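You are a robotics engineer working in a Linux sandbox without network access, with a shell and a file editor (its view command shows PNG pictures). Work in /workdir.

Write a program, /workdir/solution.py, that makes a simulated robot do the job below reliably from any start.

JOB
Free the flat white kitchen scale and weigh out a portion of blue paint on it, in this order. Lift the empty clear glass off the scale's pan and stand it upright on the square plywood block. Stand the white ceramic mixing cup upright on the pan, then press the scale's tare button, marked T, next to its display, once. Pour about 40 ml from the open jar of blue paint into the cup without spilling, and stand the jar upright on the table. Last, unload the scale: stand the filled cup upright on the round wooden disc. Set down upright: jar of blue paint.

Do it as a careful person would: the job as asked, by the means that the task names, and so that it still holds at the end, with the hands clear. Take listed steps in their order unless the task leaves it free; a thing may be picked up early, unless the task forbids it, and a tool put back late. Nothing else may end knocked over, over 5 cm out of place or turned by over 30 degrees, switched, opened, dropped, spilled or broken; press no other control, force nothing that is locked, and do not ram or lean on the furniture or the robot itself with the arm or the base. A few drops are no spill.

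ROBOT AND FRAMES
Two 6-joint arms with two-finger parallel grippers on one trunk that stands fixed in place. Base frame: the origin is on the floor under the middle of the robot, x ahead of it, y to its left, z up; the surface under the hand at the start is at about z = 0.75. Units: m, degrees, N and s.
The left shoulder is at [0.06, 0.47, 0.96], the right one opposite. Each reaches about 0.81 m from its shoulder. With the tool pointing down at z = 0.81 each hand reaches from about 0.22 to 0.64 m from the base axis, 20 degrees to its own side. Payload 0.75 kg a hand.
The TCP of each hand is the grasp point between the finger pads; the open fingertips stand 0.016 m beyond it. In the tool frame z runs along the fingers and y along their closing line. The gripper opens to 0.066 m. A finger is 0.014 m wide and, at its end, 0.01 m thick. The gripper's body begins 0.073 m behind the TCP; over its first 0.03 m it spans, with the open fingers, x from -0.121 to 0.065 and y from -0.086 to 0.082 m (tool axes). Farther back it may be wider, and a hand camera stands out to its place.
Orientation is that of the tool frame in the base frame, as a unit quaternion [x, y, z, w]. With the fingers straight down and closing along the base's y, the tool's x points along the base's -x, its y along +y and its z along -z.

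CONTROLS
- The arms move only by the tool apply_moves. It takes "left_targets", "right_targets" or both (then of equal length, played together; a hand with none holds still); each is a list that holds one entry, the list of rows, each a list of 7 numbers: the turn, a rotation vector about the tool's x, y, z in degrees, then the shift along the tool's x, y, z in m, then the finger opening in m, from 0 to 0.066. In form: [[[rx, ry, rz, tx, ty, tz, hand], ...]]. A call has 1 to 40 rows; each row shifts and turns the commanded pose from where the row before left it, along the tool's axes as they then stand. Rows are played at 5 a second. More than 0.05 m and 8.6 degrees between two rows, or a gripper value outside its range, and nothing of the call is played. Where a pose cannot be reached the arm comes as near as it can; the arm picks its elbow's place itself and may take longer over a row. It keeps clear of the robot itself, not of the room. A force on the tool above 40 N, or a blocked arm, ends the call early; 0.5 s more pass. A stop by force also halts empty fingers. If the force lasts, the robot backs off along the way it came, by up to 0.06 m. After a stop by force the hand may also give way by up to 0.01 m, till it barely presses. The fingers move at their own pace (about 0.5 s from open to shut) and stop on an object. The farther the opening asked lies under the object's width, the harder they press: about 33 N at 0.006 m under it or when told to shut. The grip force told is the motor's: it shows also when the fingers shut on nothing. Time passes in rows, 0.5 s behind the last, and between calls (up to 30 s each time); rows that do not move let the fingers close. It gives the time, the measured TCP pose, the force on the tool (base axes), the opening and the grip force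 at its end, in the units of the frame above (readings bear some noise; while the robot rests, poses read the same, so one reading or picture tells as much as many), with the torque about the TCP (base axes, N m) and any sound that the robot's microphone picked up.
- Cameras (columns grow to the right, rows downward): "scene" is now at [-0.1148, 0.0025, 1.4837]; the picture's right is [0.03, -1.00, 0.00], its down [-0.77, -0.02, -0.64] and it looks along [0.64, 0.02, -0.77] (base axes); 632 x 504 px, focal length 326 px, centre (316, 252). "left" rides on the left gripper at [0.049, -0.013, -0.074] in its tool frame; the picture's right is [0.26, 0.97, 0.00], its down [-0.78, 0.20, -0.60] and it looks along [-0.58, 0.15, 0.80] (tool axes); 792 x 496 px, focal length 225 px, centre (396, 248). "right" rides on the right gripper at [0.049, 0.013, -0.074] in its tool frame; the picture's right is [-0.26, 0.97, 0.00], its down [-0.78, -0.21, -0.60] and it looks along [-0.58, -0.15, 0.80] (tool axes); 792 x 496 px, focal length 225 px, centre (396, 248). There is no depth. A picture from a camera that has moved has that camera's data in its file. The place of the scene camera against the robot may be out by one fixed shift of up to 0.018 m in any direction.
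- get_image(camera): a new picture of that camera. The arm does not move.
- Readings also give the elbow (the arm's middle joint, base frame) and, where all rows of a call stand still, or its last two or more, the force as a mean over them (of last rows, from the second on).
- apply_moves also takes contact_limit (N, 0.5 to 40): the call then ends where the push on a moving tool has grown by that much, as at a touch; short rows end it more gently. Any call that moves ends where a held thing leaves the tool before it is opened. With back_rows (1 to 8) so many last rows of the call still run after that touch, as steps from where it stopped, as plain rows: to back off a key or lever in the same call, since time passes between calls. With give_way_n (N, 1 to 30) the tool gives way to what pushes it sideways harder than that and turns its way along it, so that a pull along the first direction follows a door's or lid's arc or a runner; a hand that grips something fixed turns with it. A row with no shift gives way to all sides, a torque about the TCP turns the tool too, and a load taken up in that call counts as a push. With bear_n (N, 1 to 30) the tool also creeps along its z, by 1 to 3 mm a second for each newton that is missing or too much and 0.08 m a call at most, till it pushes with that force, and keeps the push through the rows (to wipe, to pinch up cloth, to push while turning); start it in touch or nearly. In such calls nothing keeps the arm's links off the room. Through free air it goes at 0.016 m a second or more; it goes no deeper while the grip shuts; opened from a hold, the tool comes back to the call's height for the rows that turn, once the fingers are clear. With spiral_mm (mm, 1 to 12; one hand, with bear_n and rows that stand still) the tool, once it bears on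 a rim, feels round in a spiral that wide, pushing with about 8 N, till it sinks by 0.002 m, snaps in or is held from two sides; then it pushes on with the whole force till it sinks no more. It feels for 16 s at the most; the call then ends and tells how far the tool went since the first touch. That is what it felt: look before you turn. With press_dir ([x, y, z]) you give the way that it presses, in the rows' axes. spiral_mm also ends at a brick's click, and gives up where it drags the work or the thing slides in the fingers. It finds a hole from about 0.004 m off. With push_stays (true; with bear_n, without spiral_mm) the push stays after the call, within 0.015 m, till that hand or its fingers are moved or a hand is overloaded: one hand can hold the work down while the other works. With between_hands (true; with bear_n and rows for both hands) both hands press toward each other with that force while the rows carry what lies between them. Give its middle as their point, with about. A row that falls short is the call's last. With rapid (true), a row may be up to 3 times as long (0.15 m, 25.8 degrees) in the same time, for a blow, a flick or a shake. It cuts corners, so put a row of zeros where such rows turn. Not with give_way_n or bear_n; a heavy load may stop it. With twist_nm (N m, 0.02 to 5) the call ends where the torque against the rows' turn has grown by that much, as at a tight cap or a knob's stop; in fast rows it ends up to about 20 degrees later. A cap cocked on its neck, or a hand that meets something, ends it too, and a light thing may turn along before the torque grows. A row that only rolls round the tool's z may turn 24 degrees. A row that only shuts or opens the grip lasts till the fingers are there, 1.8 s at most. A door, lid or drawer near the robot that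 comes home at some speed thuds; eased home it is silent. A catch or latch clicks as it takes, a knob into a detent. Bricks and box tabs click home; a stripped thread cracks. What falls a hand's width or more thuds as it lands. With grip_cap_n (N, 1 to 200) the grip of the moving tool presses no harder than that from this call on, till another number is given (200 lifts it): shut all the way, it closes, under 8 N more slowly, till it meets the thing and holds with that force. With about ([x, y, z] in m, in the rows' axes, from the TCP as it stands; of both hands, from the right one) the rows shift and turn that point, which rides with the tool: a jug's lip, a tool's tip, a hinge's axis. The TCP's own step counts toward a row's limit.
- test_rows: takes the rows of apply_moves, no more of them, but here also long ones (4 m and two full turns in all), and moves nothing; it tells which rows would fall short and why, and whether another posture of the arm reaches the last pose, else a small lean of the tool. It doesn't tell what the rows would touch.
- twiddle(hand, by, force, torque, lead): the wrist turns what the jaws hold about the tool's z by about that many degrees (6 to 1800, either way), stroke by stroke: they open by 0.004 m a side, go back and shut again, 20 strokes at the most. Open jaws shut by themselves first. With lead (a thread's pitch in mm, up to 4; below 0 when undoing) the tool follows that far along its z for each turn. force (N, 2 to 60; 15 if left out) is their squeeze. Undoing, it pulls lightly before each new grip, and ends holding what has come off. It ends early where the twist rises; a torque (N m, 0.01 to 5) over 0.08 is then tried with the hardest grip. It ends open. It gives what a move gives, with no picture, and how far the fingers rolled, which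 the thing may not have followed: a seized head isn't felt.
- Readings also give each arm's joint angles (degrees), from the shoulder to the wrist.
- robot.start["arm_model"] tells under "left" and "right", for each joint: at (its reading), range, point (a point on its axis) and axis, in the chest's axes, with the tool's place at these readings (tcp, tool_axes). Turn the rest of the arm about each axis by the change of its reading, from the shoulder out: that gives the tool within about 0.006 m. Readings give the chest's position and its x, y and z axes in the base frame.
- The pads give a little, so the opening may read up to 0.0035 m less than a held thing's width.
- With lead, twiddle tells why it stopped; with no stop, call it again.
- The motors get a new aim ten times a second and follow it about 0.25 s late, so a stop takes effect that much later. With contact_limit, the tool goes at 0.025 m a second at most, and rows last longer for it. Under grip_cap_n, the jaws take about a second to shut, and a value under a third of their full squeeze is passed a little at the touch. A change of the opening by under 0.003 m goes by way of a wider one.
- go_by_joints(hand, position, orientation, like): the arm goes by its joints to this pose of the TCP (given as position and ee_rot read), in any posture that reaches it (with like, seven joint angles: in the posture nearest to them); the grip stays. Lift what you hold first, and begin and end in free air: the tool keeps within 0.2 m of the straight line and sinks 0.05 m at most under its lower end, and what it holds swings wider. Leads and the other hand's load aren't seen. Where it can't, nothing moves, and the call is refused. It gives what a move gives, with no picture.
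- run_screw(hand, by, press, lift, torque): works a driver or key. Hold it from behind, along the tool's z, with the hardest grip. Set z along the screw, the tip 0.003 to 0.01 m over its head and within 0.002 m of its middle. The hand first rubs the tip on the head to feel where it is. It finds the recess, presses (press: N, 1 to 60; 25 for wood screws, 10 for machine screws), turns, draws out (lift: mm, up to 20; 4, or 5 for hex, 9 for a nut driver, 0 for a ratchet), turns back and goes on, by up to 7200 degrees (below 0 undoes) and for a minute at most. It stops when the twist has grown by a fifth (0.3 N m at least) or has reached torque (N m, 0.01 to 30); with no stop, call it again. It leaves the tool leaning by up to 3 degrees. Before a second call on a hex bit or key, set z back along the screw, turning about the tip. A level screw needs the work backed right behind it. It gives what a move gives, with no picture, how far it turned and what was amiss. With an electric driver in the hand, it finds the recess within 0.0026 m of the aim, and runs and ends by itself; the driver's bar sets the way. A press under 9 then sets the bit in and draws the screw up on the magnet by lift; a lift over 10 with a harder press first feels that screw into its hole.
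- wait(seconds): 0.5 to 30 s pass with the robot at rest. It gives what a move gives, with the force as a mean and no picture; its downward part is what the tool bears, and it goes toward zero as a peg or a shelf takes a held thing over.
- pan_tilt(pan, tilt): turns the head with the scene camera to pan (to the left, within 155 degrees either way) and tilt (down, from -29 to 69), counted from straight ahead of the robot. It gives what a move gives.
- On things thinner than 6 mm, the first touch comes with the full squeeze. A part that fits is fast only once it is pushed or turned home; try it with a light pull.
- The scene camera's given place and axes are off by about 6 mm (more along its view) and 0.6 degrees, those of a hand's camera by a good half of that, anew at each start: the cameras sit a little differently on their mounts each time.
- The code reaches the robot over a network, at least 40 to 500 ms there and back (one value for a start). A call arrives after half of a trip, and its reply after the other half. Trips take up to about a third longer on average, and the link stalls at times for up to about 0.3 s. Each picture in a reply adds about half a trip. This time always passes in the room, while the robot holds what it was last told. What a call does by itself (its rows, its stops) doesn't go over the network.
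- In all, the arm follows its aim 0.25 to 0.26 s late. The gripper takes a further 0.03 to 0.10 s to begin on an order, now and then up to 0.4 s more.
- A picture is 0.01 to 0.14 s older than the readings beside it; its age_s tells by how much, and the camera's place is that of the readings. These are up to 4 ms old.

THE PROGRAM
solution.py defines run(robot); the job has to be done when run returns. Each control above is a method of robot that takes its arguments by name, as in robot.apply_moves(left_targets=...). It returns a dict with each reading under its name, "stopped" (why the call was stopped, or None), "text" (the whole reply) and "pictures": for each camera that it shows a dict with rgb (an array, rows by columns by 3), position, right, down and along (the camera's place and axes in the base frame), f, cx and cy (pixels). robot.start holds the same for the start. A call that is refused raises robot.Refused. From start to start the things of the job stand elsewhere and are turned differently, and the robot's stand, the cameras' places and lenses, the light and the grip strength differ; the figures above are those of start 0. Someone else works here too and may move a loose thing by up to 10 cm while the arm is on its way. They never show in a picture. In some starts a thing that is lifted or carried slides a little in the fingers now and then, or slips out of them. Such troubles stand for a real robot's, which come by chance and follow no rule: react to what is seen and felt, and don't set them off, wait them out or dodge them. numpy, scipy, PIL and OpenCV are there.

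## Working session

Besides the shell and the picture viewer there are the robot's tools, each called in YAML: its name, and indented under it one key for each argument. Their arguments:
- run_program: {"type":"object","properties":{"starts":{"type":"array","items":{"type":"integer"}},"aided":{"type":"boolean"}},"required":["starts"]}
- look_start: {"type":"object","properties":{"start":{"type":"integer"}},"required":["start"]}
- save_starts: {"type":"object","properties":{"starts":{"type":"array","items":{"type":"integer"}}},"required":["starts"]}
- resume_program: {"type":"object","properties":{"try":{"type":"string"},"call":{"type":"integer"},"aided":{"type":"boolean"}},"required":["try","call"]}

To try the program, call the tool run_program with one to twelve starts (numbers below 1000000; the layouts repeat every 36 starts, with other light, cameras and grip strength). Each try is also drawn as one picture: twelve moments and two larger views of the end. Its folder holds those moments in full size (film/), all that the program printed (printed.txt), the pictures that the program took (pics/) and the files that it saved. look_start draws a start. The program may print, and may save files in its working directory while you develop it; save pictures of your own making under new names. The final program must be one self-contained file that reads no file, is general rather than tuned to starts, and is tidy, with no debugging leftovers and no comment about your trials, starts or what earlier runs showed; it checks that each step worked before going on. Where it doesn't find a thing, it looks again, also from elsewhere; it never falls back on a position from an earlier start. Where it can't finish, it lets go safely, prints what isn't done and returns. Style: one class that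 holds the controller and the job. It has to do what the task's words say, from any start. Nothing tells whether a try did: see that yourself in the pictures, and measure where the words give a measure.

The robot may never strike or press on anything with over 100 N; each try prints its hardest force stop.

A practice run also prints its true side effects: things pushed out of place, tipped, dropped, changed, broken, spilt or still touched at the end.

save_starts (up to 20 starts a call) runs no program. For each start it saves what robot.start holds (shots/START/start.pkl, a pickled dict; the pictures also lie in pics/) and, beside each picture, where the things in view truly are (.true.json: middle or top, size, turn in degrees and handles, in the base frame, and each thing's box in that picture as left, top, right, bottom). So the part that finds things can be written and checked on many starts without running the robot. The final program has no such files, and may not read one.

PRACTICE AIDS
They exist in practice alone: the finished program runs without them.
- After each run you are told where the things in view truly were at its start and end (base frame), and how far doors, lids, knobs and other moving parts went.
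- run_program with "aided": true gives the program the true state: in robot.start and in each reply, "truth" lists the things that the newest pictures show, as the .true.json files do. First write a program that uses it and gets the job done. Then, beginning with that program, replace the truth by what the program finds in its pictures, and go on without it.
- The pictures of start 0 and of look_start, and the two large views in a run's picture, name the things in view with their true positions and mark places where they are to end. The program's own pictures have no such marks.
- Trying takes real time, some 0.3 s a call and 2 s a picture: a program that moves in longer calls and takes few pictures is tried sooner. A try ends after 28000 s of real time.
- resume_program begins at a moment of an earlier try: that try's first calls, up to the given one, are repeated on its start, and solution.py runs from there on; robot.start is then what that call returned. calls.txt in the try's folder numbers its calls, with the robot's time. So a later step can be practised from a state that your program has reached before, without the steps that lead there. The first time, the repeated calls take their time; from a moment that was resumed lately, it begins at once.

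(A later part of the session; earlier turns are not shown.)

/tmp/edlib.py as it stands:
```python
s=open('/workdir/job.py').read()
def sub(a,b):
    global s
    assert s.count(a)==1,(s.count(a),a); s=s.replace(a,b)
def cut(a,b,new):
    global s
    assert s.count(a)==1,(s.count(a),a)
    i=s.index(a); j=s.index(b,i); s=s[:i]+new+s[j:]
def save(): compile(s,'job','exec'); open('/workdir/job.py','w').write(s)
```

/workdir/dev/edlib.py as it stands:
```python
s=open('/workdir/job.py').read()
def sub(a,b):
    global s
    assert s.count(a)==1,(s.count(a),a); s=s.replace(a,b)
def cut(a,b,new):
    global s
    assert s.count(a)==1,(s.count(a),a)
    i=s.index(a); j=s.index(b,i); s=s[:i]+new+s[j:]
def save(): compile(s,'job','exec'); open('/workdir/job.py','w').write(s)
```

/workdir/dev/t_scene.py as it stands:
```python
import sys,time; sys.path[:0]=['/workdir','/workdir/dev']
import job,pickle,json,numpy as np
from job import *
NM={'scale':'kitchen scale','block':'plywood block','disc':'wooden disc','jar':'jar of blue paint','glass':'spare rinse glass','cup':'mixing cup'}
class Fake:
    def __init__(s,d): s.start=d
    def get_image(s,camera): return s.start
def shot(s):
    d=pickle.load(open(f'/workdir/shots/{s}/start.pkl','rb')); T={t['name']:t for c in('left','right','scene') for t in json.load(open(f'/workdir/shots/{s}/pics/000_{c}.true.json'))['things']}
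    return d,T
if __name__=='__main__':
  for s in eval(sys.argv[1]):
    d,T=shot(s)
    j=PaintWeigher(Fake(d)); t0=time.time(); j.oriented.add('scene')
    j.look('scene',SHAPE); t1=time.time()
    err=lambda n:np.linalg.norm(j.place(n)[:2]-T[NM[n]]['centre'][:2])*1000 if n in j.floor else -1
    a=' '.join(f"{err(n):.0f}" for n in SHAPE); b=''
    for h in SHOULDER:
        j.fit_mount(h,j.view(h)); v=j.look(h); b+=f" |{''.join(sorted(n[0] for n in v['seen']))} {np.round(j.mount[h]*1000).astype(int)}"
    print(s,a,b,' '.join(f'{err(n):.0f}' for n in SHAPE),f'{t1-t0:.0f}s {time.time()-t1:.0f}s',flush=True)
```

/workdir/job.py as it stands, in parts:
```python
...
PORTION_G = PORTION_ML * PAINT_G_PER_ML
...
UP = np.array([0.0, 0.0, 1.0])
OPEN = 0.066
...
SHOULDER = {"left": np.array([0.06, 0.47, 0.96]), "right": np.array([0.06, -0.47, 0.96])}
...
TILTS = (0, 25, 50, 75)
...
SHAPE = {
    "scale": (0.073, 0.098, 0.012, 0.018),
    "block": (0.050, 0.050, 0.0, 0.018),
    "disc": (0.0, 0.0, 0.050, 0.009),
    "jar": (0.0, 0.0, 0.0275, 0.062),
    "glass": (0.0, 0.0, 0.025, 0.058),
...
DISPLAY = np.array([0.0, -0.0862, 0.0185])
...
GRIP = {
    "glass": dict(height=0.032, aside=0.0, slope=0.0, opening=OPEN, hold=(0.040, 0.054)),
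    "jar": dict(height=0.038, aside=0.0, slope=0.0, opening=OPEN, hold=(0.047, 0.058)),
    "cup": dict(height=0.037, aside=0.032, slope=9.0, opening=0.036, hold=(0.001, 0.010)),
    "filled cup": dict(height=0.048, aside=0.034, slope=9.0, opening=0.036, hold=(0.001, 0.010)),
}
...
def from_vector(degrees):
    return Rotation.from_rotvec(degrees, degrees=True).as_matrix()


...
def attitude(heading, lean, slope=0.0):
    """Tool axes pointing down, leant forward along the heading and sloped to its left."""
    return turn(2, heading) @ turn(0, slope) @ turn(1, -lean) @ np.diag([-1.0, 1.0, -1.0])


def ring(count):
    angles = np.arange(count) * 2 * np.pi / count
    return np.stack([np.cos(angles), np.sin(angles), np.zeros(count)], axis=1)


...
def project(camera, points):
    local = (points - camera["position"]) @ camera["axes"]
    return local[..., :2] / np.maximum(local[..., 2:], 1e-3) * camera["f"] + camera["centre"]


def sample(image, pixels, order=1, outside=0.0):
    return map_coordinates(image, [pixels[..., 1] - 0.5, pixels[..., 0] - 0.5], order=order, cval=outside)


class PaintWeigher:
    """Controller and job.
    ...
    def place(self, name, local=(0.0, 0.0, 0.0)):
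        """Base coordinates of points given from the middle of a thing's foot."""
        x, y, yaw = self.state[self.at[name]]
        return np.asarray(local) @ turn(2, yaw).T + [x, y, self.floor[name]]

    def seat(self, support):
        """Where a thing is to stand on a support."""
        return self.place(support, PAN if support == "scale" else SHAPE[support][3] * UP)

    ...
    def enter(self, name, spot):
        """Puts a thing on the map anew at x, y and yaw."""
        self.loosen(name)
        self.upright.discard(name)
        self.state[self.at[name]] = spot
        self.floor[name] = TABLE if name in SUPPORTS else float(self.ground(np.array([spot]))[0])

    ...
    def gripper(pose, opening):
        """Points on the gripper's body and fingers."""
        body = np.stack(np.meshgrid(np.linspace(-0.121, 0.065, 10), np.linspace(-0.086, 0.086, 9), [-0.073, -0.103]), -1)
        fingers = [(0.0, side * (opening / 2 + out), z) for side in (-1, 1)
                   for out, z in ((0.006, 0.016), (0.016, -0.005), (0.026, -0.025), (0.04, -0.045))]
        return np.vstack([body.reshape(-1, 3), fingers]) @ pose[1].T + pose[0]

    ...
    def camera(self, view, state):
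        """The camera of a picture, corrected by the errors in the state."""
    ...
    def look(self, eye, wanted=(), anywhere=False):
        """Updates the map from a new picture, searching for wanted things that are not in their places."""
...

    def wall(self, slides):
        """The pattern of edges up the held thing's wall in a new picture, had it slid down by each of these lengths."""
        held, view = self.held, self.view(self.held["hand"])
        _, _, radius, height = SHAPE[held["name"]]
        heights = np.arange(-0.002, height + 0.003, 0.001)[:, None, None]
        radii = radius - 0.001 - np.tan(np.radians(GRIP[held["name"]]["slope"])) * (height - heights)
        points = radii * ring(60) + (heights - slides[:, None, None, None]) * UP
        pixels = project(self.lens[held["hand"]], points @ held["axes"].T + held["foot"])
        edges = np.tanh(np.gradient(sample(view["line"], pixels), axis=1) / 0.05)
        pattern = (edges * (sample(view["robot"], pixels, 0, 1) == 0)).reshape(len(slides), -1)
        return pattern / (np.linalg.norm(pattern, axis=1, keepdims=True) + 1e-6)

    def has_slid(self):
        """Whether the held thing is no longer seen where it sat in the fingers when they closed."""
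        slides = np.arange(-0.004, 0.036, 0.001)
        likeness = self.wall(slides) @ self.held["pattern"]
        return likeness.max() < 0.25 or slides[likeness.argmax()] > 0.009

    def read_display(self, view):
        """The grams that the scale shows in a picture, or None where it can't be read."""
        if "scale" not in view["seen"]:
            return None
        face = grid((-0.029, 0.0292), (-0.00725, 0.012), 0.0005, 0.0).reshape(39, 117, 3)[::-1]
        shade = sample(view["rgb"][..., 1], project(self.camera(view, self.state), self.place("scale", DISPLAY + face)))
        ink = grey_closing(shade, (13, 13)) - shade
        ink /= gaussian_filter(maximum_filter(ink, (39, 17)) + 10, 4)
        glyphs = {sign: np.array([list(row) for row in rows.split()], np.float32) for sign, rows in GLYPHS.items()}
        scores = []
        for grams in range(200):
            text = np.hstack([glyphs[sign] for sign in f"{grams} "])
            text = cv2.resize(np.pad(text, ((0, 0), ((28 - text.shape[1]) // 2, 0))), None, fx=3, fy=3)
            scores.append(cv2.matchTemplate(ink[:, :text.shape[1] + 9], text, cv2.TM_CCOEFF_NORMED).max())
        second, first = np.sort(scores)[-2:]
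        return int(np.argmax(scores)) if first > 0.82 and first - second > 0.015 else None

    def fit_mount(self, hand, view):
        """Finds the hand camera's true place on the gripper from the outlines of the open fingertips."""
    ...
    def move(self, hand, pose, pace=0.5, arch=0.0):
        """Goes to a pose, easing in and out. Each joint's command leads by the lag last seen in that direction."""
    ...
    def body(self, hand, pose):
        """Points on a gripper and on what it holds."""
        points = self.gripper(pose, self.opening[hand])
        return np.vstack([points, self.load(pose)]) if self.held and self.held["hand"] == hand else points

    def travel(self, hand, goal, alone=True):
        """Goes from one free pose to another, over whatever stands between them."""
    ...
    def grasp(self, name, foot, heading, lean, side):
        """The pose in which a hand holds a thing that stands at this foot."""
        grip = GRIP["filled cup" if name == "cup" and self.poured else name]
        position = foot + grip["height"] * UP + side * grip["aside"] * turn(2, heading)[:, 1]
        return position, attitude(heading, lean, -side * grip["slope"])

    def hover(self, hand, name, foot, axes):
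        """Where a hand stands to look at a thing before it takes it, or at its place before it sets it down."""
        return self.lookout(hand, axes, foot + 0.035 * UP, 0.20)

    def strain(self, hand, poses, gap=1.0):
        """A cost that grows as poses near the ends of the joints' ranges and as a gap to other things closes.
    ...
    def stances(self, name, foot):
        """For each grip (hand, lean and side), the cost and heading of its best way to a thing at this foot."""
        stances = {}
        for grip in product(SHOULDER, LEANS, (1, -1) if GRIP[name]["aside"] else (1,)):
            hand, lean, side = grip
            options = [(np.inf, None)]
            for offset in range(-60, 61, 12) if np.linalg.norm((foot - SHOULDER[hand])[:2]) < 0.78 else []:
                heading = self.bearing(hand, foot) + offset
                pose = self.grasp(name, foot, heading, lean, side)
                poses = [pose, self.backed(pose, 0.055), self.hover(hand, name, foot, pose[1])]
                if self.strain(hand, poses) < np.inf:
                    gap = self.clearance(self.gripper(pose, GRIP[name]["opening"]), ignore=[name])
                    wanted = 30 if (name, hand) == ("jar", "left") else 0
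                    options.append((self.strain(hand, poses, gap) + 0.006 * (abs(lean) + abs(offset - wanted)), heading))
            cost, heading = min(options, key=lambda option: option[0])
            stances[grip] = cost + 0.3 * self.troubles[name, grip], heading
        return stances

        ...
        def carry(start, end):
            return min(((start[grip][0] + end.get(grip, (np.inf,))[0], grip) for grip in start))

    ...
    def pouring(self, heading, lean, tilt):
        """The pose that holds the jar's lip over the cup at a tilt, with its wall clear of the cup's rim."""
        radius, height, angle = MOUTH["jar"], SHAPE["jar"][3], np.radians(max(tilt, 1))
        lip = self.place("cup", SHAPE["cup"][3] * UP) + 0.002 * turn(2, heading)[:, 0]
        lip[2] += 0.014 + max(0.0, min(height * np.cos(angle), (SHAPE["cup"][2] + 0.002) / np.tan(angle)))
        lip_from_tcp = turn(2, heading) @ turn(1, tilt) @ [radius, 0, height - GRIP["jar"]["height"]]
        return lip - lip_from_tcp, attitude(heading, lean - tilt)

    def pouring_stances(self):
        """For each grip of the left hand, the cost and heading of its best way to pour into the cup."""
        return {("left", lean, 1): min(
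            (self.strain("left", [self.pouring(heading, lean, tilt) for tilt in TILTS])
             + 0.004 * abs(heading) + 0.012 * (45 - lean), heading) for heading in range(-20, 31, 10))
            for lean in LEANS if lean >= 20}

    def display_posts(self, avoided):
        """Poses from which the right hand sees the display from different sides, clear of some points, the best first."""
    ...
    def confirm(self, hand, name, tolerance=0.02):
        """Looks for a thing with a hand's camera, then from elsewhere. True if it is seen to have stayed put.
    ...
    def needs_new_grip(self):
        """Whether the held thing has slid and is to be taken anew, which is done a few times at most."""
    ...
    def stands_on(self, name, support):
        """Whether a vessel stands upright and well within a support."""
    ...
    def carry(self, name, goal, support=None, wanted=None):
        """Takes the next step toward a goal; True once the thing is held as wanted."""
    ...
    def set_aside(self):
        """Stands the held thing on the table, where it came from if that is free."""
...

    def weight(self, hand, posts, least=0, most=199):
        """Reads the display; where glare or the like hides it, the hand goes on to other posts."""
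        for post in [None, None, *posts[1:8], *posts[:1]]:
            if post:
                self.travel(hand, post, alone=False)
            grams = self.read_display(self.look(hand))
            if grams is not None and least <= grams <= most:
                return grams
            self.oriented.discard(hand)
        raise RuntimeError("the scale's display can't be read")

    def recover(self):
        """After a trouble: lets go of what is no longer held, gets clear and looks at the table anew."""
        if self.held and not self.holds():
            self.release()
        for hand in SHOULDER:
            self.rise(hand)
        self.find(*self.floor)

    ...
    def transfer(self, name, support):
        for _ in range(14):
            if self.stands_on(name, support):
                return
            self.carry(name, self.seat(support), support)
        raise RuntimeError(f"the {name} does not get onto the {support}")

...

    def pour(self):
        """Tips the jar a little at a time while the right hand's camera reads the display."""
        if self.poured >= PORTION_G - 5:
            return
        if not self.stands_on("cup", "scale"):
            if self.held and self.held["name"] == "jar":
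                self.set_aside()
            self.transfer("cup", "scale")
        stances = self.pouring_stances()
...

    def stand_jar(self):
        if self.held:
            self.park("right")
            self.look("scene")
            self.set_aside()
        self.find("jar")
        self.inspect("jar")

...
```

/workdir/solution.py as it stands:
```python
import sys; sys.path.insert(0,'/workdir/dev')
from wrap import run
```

```bash
cd /workdir; python - <<'E'
exec(open('/workdir/dev/edlib.py').read())
cut("    def wall(self","    def read_display(",'''    def wall(self, slides):
        """The pattern of edges up the held thing's wall in a new picture, had it slid down by each of these lengths."""
        held, view = self.held, self.view(self.held["hand"])
        name, lens = held["name"], self.lens[held["hand"]]
        _, _, radius, height = SHAPE[name]
        depths = np.arange(-0.002, height + 0.003, 0.001)[:, None, None]
        points = (radius - 0.001 - np.tan(np.radians(GRIP[name]["slope"])) * depths) * ring(60) + (height - depths) * UP
        facing = (((lens["position"] - held["foot"]) @ held["axes"] - points) * ring(60)).sum(axis=-1) > 0.01
        visible = {"glass": True, "jar": facing, "cup": ~facing | (depths[..., 0] < 0.006)}[name]
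        pixels = project(lens, (points - slides[:, None, None, None] * UP) @ held["axes"].T + held["foot"])
        edges = np.tanh(np.gradient(sample(view["line"], pixels), axis=1) / 0.08)
        pattern = (edges * visible * (sample(view["robot"], pixels, 0, 1) == 0)).reshape(len(slides), -1)
        pattern -= pattern.mean(axis=1, keepdims=True)
        return pattern / (np.linalg.norm(pattern, axis=1, keepdims=True) + 1e-6)

    def has_slid(self):
        """Whether the held thing is no longer seen where it sat in the fingers when they closed."""
        slides = np.arange(-0.004, 0.036, 0.001)
        likeness = self.wall(slides) @ self.held["pattern"]
        return likeness.max() < 0.16 or slides[likeness.argmax()] > 0.0095

''')
cut("    def weight(self","    def recover(",'''    def weight(self, hand, posts, least=0, most=199):
        """Reads the display. If glare hides it, or the reading is not as expected, it is read from other posts."""
        readings = []
        for post in [None, None, *posts[1:8], *posts[:1]]:
            if post:
                self.travel(hand, post, alone=False)
            grams = self.read_display(self.look(hand))
            if grams is not None and (least <= grams <= most or (post and grams in readings)):
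                return grams
            readings.append(grams)
            self.oriented.discard(hand)
        raise RuntimeError("the scale's display can't be read")

''')
cut("    def pour(self","    def stand_jar(",'''    def bring_jar(self):
        """Brings the jar over the cup and the right hand to the display; returns the heading and that hand's posts."""
        for _ in range(12):
            if not self.stands_on("cup", "scale"):
                if self.held and self.held["name"] == "jar":
                    self.set_aside()
                self.transfer("cup", "scale")
            stances = self.pouring_stances()
            if not self.carry("jar", self.place("cup"), wanted=stances):
                continue
            lean, heading = self.held["grip"][1], stances[self.held["grip"]][1]
            poses = [self.hover("left", "jar", self.place("cup", 0.04 * UP), attitude(heading, lean))]
            poses += [self.pouring(heading, lean, tilt) for tilt in TILTS]
            posts = self.display_posts(np.vstack([self.body("left", pose) for pose in poses]))
            if not posts:
                raise RuntimeError("the display can't be watched")
            self.travel("left", poses[0])
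            self.opening["right"] = OPEN
            self.travel("right", posts[0], alone=False)
            if self.confirm("left", "cup") and "cup" in self.upright:
                if not self.needs_new_grip():
                    return heading, posts
                self.set_aside()
        raise RuntimeError("the jar does not get over the cup")

    def pour(self):
        """Tips the jar a little at a time while the right hand's camera reads the display."""
        if self.poured >= PORTION_G - 5:
            return
        heading, posts = self.bring_jar()
        lean, tilt = self.held["grip"][1], 0.0

        def hold(angle, lift, pace):
            position, axes = self.pouring(heading, lean, angle)
            self.move("left", (position + lift * UP, axes), pace)

        def weigh():
            self.poured = self.weight("right", posts, self.poured - 1, self.poured + 25)

        weigh()
        hold(0.0, 0.015, 0.5)
        try:
            while self.poured < PORTION_G - 4.5:
                tilt += 20.0 if tilt < 30 else np.clip((PORTION_G - self.poured - 3) / 8, 0.7, 3.0)
                if tilt > 95:
                    raise RuntimeError("the jar is empty")
                hold(tilt, 0.0, 0.6)
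                if tilt > 30:
                    weigh()
        finally:
            for back in np.linspace(tilt, 0, 4)[1:]:
                hold(back, 0.015, 0.8)
        weigh()
        if self.poured < PORTION_G - 5:
            raise RuntimeError("the portion is short")

''')
sub('''    def hover(self, hand, name, foot, axes):''','''    def hover(self, hand, foot, axes):''')
import re
s=re.sub(r'self\.hover\(hand, name, ','self.hover(hand, ',s); s=s.replace('self.hover("left", "jar", ','self.hover("left", ')
save()
E
grep -n "hover(" job.py; awk 'length>120{print FILENAME": "FNR": "length}' job.py; python -m pyflakes job.py 2>/dev/null
```

```text
733:    def hover(self, hand, foot, axes):
757:                poses = [pose, self.backed(pose, 0.055), self.hover(hand, foot, pose[1])]
885:        self.travel(hand, self.hover(hand, self.place(name), target()[1]))
898:                         origin=foot, hover=self.hover(hand, foot, pose[1]))
922:        self.travel(hand, self.hover(hand, foot, self.grasp(name, foot, heading, lean, side)[1]))
935:        self.move(hand, self.hover(hand, foot, pose[1]))
1074:            poses = [self.hover("left", self.place("cup", 0.04 * UP), attitude(heading, lean))]
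job.py: 263: 121
job.py: 320: 121
job.py: 598: 124
job.py: 626: 124
job.py: 761: 121
job.py: 770: 124
job.py: 814: 122
```

```bash
cd /workdir; for n in 263 320 598 626 761 770 814; do sed -n "${n}p" job.py; done; cat > dev/t_post.py <<'E'
from t_scene import *
for s in range(0,36,3):
    d,T=shot(s); j=PaintWeigher(Fake(d))
    for h in SHOULDER: j.fit_mount(h,j.view(h))
    for n in SHAPE: j.enter(n,[*T[NM[n]]['centre'][:2],T[NM[n]]['yaw']])
    j.enter('glass',[*j.seat('block')[:2],0]); j.enter('cup',[*j.seat('scale')[:2],0]); foot=j.place('jar'); del j.floor['jar']; out=[]
    for (h,lean,side),(c,heading) in j.pouring_stances().items():
        pose=j.grasp('jar',foot,heading,lean,1); j.held=dict(name='jar',hand='left',foot=(foot-pose[0])@pose[1],axes=pose[1].T); j.opening['left']=0
        P=[j.pouring(heading,lean,t) for t in TILTS]; H=[j.hover('left',j.place('cup',.04*UP),attitude(heading,lean))]
        r=[j.display_posts(np.vstack([j.body('left',p) for p in X])) for X in (P,H+P)]
        out.append(f"{lean}:"+'>'.join(f"{len(x)}/{np.linalg.norm(x[0][0]-j.place('scale',DISPLAY))*1000:.0f}" if x else 'NONE' for x in r))
    print(s,np.round(j.place('scale')[:2],2),*out,flush=True)
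E
cd dev; OMP_NUM_THREADS=1 python t_post.py
```

```text
        body = np.stack(np.meshgrid(np.linspace(-0.121, 0.065, 10), np.linspace(-0.086, 0.086, 9), [-0.073, -0.103]), -1)
        return dict(view, position=true[0] + true[1] @ (read[1].T @ (position - read[0]) + self.mount[name] + error[:3]),
        self.lens[hand] = dict(position=camera["position"] + shift, axes=camera["axes"], f=view["f"], centre=view["centre"])
            return lead + 0.9 * ((way > 0.02) * np.maximum(lag[0] - lead, 0) + (way < -0.02) * np.minimum(lag[1] - lead, 0))
                    options.append((self.strain(hand, poses, gap) + 0.006 * (abs(lean) + abs(offset - wanted)), heading))
        bare = (sample(camera["tint"][0], patch).min(axis=1) > 0.5) & (sample(camera["rough"], patch, 0).mean(axis=1) < 0.1)
        """Poses from which the right hand sees the display from different sides, clear of some points, the best first."""
0 [0.45 0.1 ] 20:10/163>6/183 30:11/163>5/230 38:10/163>4/236 45:11/182>6/182
3 [0.45 0.1 ] 20:10/163>6/184 30:11/163>5/230 38:10/163>4/236 45:11/182>6/182
6 [0.45 0.15] 20:8/166>6/186 30:8/192>5/186 38:9/177>7/189 45:9/185>8/185
9 [0.45 0.2 ] 20:6/164>5/189 30:6/166>4/189 38:6/175>6/177 45:6/181>6/181
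12 [0.4  0.15] 20:11/193>7/193 30:11/179>7/189 38:11/185>8/185 45:11/185>10/185
15 [0.45 0.1 ] 20:11/162>6/185 30:11/162>5/185 38:10/161>5/185 45:11/184>6/184
18 [0.4  0.15] 20:11/191>7/191 30:11/178>6/187 38:11/183>8/183 45:11/183>10/183
21 [0.4  0.15] 20:10/162>6/184 30:11/173>6/183 38:11/179>8/179 45:11/179>9/179
24 [0.4  0.15] 20:11/188>6/188 30:11/174>6/183 38:11/179>8/179 45:11/179>9/179
27 [0.45 0.15] 20:7/162>6/180 30:9/162>5/180 38:9/171>7/183 45:9/180>7/180
30 [0.4 0.2] 20:8/179>6/179 30:9/170>7/183 38:9/179>8/179 45:9/179>8/179
33 [0.45 0.1 ] 20:11/190>6/190 30:11/190>5/190 38:10/190>5/190 45:11/186>6/186
```

```bash
cd /workdir; python - <<'E'
exec(open('/workdir/dev/edlib.py').read())
sub('''        """Brings the jar over the cup and the right hand to the display; returns the heading and that hand's posts."""''','''        """Brings the jar over the cup on the pan, well held in the left hand; returns the heading and lean to pour with."""''')
cut("            poses = [self.hover(\"left\", self.place(\"cup\"","            if self.confirm(\"left\", \"cup\")",'''            self.travel("left", self.hover("left", self.place("cup", 0.04 * UP), attitude(heading, lean)))
''')
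sub("                    return heading, posts\n","                    return heading, lean\n")
sub('''        heading, posts = self.bring_jar()
        lean, tilt = self.held["grip"][1], 0.0
''','''        heading, lean = self.bring_jar()
        sweep = np.vstack([self.body("left", self.pouring(heading, lean, angle)) for angle in TILTS])
        posts, tilt = self.display_posts(sweep), 0.0
        if not posts:
            raise RuntimeError("the display can't be watched")
''')
sub('''        weigh()
        hold(0.0, 0.015, 0.5)
''','''        hold(0.0, 0.015, 0.5)
        self.opening["right"] = OPEN
        self.travel("right", posts[0], alone=False)
        weigh()
''')
sub('''"""Brings the jar over the cup on the pan, well held in the left hand; returns the heading and lean to pour with."""''','''"""Brings the jar over the cup, well held in the left hand; returns the heading and lean to pour with."""''')
sub('''        body = np.stack(np.meshgrid(np.linspace(-0.121, 0.065, 10), np.linspace(-0.086, 0.086, 9), [-0.073, -0.103]), -1)
''','''        body = list(product(np.linspace(-0.121, 0.065, 10), np.linspace(-0.086, 0.086, 9), (-0.073, -0.103)))
''')
sub("np.vstack([body.reshape(-1, 3), fingers])","np.array(body + fingers)")
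sub('''        return dict(view, position=true[0] + true[1] @ (read[1].T @ (position - read[0]) + self.mount[name] + error[:3]),
                    axes=true[1] @ from_vector(error[3:]) @ read[1].T @ axes)
''','''        mount = read[1].T @ (position - read[0]) + self.mount[name] + error[:3]
        return dict(view, position=true[0] + true[1] @ mount, axes=true[1] @ from_vector(error[3:]) @ read[1].T @ axes)
''')
sub('''        self.lens[hand] = dict(position=camera["position"] + shift, axes=camera["axes"], f=view["f"], centre=view["centre"])
''','''        self.lens[hand] = {key: camera[key] for key in ("axes", "f", "centre")}
        self.lens[hand]["position"] = camera["position"] + shift
''')
sub('''            return lead + 0.9 * ((way > 0.02) * np.maximum(lag[0] - lead, 0) + (way < -0.02) * np.minimum(lag[1] - lead, 0))
''','''            ahead, behind = np.maximum(lag[0] - lead, 0), np.minimum(lag[1] - lead, 0)
            return lead + 0.9 * ((way > 0.02) * ahead + (way < -0.02) * behind)
''')
sub('''                    wanted = 30 if (name, hand) == ("jar", "left") else 0
                    options.append((self.strain(hand, poses, gap) + 0.006 * (abs(lean) + abs(offset - wanted)), heading))
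''','''                    skew = abs(lean) + abs(offset - (30 if (name, hand) == ("jar", "left") else 0))
                    options.append((self.strain(hand, poses, gap) + 0.006 * skew, heading))
''')
sub('''        bare = (sample(camera["tint"][0], patch).min(axis=1) > 0.5) & (sample(camera["rough"], patch, 0).mean(axis=1) < 0.1)
''','''        bare = sample(camera["tint"][0], patch).min(axis=1) > 0.5
        bare &= sample(camera["rough"], patch, 0).mean(axis=1) < 0.1
''')
sub('''"""Poses from which the right hand sees the display from different sides, clear of some points, the best first."""''','''"""Poses from which the right hand sees the display from several sides, clear of some points, best first."""''')
save()
E
awk 'length>120{print FILENAME": "FNR": "length}' job.py; cp job.py solution.py; python -c "import solution"; sed -n 845,1185p job.py
```

```text
        self.clear_away()
        missing = set(names) - self.look("scene", names, anywhere=True)["seen"]
        if missing and self.held:
            self.set_aside()
            return self.find(*names)
        points = [self.place(name) for name in missing if name in self.floor]
        points += [self.seat("scale")] if "scale" in self.floor else []
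        for point in points + [np.array([x, y, TABLE]) for y in (0.33, -0.12) for x in (0.24, 0.37, 0.50, 0.62)]:
            if missing:
                missing -= self.visit("left" if point[1] > 0 else "right", point, missing)
        if missing:
            raise RuntimeError(f"can't find the {' or the '.join(sorted(missing))}")

    def confirm(self, hand, name, tolerance=0.02):
        """Looks for a thing with a hand's camera, then from elsewhere. True if it is seen to have stayed put.

        The head's view is not exact enough to grasp or press by, but will do for setting down a load.
        """
        before, pose = self.place(name), self.pose(hand)
        for eye in (hand, "scene"):
            if name in self.look(eye, [name])["seen"]:
                return np.linalg.norm(self.place(name) - before) < tolerance and (eye == hand or bool(self.held))
        self.rise(hand)
        self.find(name)
        if not self.held or np.linalg.norm(self.place(name) - before) > tolerance:
            return False
        self.travel(hand, pose)
        return True

    def rise(self, hand):
        """Draws a hand back till it is above all things."""
        pose = self.pose(hand)
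        if pose[0][2] < 0.89:
            self.move(hand, self.backed(pose, 0.92 - pose[0][2]))

    def pick(self, name, grip, heading):
        """Takes a thing up; False if it turns out to have been moved."""
        hand, lean, side = grip

        def target():
            return self.grasp(name, self.place(name), heading, lean, side)

        self.opening[hand] = GRIP[name]["opening"]
        self.travel(hand, self.hover(hand, self.place(name), target()[1]))
        if not self.confirm(hand, name):
            return False
        self.settle(hand, self.backed(target(), 0.055), (0.005, 0.007))
        if not self.confirm(hand, name, 0.008):
            self.rise(hand)
            return False
        foot, pose = self.place(name), target()
        self.settle(hand, self.backed(pose, 0.044), (0.002, 0.006))
        self.move(hand, self.backed(pose, 0.02))
        self.settle(hand, pose, (0.003, 0.003))
        self.set_fingers(hand, 0.0)
        self.held = dict(name=name, hand=hand, grip=grip, foot=(foot - pose[0]) @ pose[1], axes=pose[1].T,
                         origin=foot, hover=self.hover(hand, foot, pose[1]))
        del self.floor[name]
        if not self.holds():
            raise RuntimeError(f"the fingers missed the {name}")
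        self.held["pattern"] = self.wall(np.zeros(1))[0]
        for goal, pace in ((pose[0] + 0.045 * UP, pose[1]), 0.3), (self.held["hover"], 0.4):
            self.move(hand, goal, pace)
            if self.needs_new_grip():
                self.set_down(foot, heading)
                return False
        return True

    def needs_new_grip(self):
        """Whether the held thing has slid and is to be taken anew, which is done a few times at most."""
        name = self.held["name"]
        if self.troubles[name, "slid"] >= 3 or not self.has_slid():
            return False
        print(f"The {name} has slid in the fingers and is taken anew.")
        self.troubles[name, "slid"] += 1
        return True

    def put(self, foot, heading, support=None):
        """Takes the held thing to a support or a spot of the table; False if the support has been moved."""
        name, (hand, lean, side) = self.held["name"], self.held["grip"]
        self.travel(hand, self.hover(hand, foot, self.grasp(name, foot, heading, lean, side)[1]))
        if support and not self.confirm(hand, support):
            return False
        self.set_down(self.seat(support) if support else foot, heading)
        return True

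    def set_down(self, foot, heading):
        """Lowers the held thing till it stands, lets go and looks at it."""
        name, (hand, lean, side) = self.held["name"], self.held["grip"]
        self.feel_down(hand, self.grasp(name, foot, heading, lean, side), 2.0, 0.008, 0.025 * self.has_slid())
        pose = self.pose(hand)
        self.release()
        self.move(hand, self.backed(pose, 0.045), 0.3)
        self.move(hand, self.hover(hand, foot, pose[1]))
        self.confirm(hand, name)

    def release(self):
        """Opens the fingers and notes the held thing under them."""
        held, self.held = self.held, None
        position, axes = self.pose(held["hand"])
        self.enter(held["name"], [*(position + axes @ held["foot"])[:2], 0.0])
        self.set_fingers(held["hand"], GRIP[held["name"]]["opening"])

    def inspect(self, name):
        """Makes sure that a hand's camera has seen a vessel's rim; the head can't tell if it stands upright."""
        for lean in (0, 15, 30):
            if name in self.upright:
                return
            if self.held:
                self.set_aside()
            self.visit("left" if self.place(name)[1] > 0 else "right", self.place(name), [name], lean)
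        if name not in self.upright:
            raise RuntimeError(f"the {name} is not seen to stand upright")

    def stands_on(self, name, support):
        """Whether a vessel stands upright and well within a support."""
        def within():
            return np.linalg.norm(self.place(name) - self.seat(support)) < ROOM[support]

        if name not in self.floor or not within():
            return False
        self.inspect(name)
        return within()

    def carry(self, name, goal, support=None, wanted=None):
        """Takes the next step toward a goal; True once the thing is held as wanted."""
        grip, take, spot, drop = self.plan(name, goal, wanted)
        if self.held and wanted and spot is goal:
            return True
        self.troubles[name, grip] += 1
        if self.put(spot, drop, support if spot is goal else None) if self.held else self.pick(name, grip, take):
            self.troubles[name, grip] -= 1
        return False

    def set_aside(self):
        """Stands the held thing on the table, where it came from if that is free."""
        name, grip, origin = self.held["name"], self.held["grip"], self.held["origin"]
        spots = self.vacant(name, grid((0.25, 0.58), (-0.25, 0.42), 0.03))
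        spots = sorted(spots, key=lambda spot: np.linalg.norm(spot - origin))
        if min(self.margin(other, origin) for other in self.floor) > SHAPE[name][2] + 0.03:
            spots.insert(0, origin)
        for spot in spots:
            cost, heading = self.stances(name, spot)[grip]
            if cost < 2.5:
                return self.put(spot, heading)
        raise RuntimeError(f"there is no free place for the {name}")

    def weight(self, hand, posts, least=0, most=199):
        """Reads the display. If glare hides it, or the reading is not as expected, it is read from other posts."""
        readings = []
        for post in [None, None, *posts[1:8], *posts[:1]]:
            if post:
                self.travel(hand, post, alone=False)
            grams = self.read_display(self.look(hand))
            if grams is not None and (least <= grams <= most or (post and grams in readings)):
                return grams
            readings.append(grams)
            self.oriented.discard(hand)
        raise RuntimeError("the scale's display can't be read")

    def recover(self):
        """After a trouble: lets go of what is no longer held, gets clear and looks at the table anew."""
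        if self.held and not self.holds():
            self.release()
        for hand in SHOULDER:
            self.rise(hand)
        self.find(*self.floor)

    # ---- The job ----

    def survey(self):
        """Calibrates the cameras and finds the things."""
        if not self.lens:
            for hand in SHOULDER:
                self.fit_mount(hand, self.view(hand))
        self.reply = self.robot.pan_tilt(pan=8, tilt=52)
        self.oriented.add("scene")
        self.find(*SHAPE)
        self.visit("right", (self.place("jar") + self.place("scale", DISPLAY)) / 2)
        self.visit("left", self.place("scale"))

    def transfer(self, name, support):
        for _ in range(14):
            if self.stands_on(name, support):
                return
            self.carry(name, self.seat(support), support)
        raise RuntimeError(f"the {name} does not get onto the {support}")

    def tare(self):
        """Presses the button with the shut fingertips, and again only if the scale hasn't taken it."""
        self.transfer("cup", "scale")
        hand, options = "left", []
        button = self.place("scale", BUTTON)
        for lean, offset in product(range(0, 41, 8), range(-45, 46, 15)):
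            axes = attitude(self.bearing(hand, button) + offset, lean)
            poses = [(button + 0.016 * UP, axes), self.lookout(hand, axes, self.place("scale", DISPLAY), 0.18)]
            gap = self.clearance(self.gripper(poses[0], 0.0), ignore=["scale"])
            options.append((self.strain(hand, poses, gap) + 0.01 * lean + 0.004 * abs(offset), poses[1]))
        posts = [post for cost, post in sorted(options, key=lambda option: option[0]) if cost < np.inf][::4]
        if not posts:
            raise RuntimeError("the tare button is out of reach")
        post, self.opening[hand] = posts[0], OPEN
        self.travel(hand, post)
        if not self.confirm(hand, "scale"):
            raise RuntimeError("the scale has been moved")
        if not self.pressed or self.weight(hand, posts) > 1:
            tips = np.array([[0.009, 0.0, 0.016], [-0.0014, 0.0, 0.016]]) @ post[1].T
            tip = tips[tips[:, 2].argmin()] * 0.8 + tips.mean(axis=0) * 0.2
            self.settle(hand, (button - tip + 0.05 * UP, post[1]), (0.005, 0.007))
            if not self.confirm(hand, "scale"):
                raise RuntimeError("the scale has been moved")
            self.set_fingers(hand, 0.0)
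            self.pressed = True
            pose = self.place("scale", BUTTON) - tip, post[1]
            self.feel_down(hand, pose, 4.5, 0.010)
            self.move(hand, (pose[0] + 0.04 * UP, pose[1]))
            self.opening[hand] = OPEN
            self.move(hand, post)
            if self.weight(hand, posts) > 1:
                raise RuntimeError("the scale does not show zero")

    def bring_jar(self):
        """Brings the jar over the cup, well held in the left hand; returns the heading and lean to pour with."""
        for _ in range(12):
            if not self.stands_on("cup", "scale"):
                if self.held and self.held["name"] == "jar":
                    self.set_aside()
                self.transfer("cup", "scale")
            stances = self.pouring_stances()
            if not self.carry("jar", self.place("cup"), wanted=stances):
                continue
            lean, heading = self.held["grip"][1], stances[self.held["grip"]][1]
            self.travel("left", self.hover("left", self.place("cup", 0.04 * UP), attitude(heading, lean)))
            if self.confirm("left", "cup") and "cup" in self.upright:
                if not self.needs_new_grip():
                    return heading, lean
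                self.set_aside()
        raise RuntimeError("the jar does not get over the cup")

    def pour(self):
        """Tips the jar a little at a time while the right hand's camera reads the display."""
        if self.poured >= PORTION_G - 5:
            return
        heading, lean = self.bring_jar()
        sweep = np.vstack([self.body("left", self.pouring(heading, lean, angle)) for angle in TILTS])
        posts, tilt = self.display_posts(sweep), 0.0
        if not posts:
            raise RuntimeError("the display can't be watched")

        def hold(angle, lift, pace):
            position, axes = self.pouring(heading, lean, angle)
            self.move("left", (position + lift * UP, axes), pace)

        def weigh():
            self.poured = self.weight("right", posts, self.poured - 1, self.poured + 25)

        hold(0.0, 0.015, 0.5)
        self.opening["right"] = OPEN
        self.travel("right", posts[0], alone=False)
        weigh()
        try:
            while self.poured < PORTION_G - 4.5:
                tilt += 20.0 if tilt < 30 else np.clip((PORTION_G - self.poured - 3) / 8, 0.7, 3.0)
                if tilt > 95:
                    raise RuntimeError("the jar is empty")
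                hold(tilt, 0.0, 0.6)
                if tilt > 30:
                    weigh()
        finally:
            for back in np.linspace(tilt, 0, 4)[1:]:
                hold(back, 0.015, 0.8)
        weigh()
        if self.poured < PORTION_G - 5:
            raise RuntimeError("the portion is short")

    def stand_jar(self):
        if self.held:
            self.park("right")
            self.look("scene")
            self.set_aside()
        self.find("jar")
        self.inspect("jar")

    def check(self):
        """With the hands clear, makes sure that the vessels stand where they are to end."""
        self.find("glass", "cup", "jar", "block", "disc")
        self.transfer("glass", "block")
        self.transfer("cup", "disc")
        self.clear_away()

    def attempt(self, words, step):
        for again in range(6):
            try:
                if again:
                    self.recover()
                step()
                return True
            except (RuntimeError, self.robot.Refused) as trouble:
                print(f"Trouble ({words}): {trouble}")
        return False

    def give_up(self):
        """Leaves nothing in the hands and takes them clear."""
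        self.recover()
        if self.held:
            self.set_aside()
        self.clear_away()

    def run(self):
        steps = [("find the things", self.survey),
                 ("stand the glass on the block", lambda: self.transfer("glass", "block")),
                 ("stand the cup on the pan", lambda: self.transfer("cup", "scale")),
                 ("tare the scale", self.tare),
                 ("pour the paint", self.pour),
                 ("stand the jar on the table", self.stand_jar),
                 ("stand the cup on the disc", lambda: self.transfer("cup", "disc")),
                 ("check the result", self.check)]
        while steps and self.attempt(*steps[0]):
            steps.pop(0)
        if steps:
            self.attempt("let go", self.give_up)
            print("Not done: " + "; ".join(words for words, _ in steps))
        else:
            print(f"Done, with {self.poured} g of paint in the cup.")


def run(robot):
    PaintWeigher(robot).run()
```

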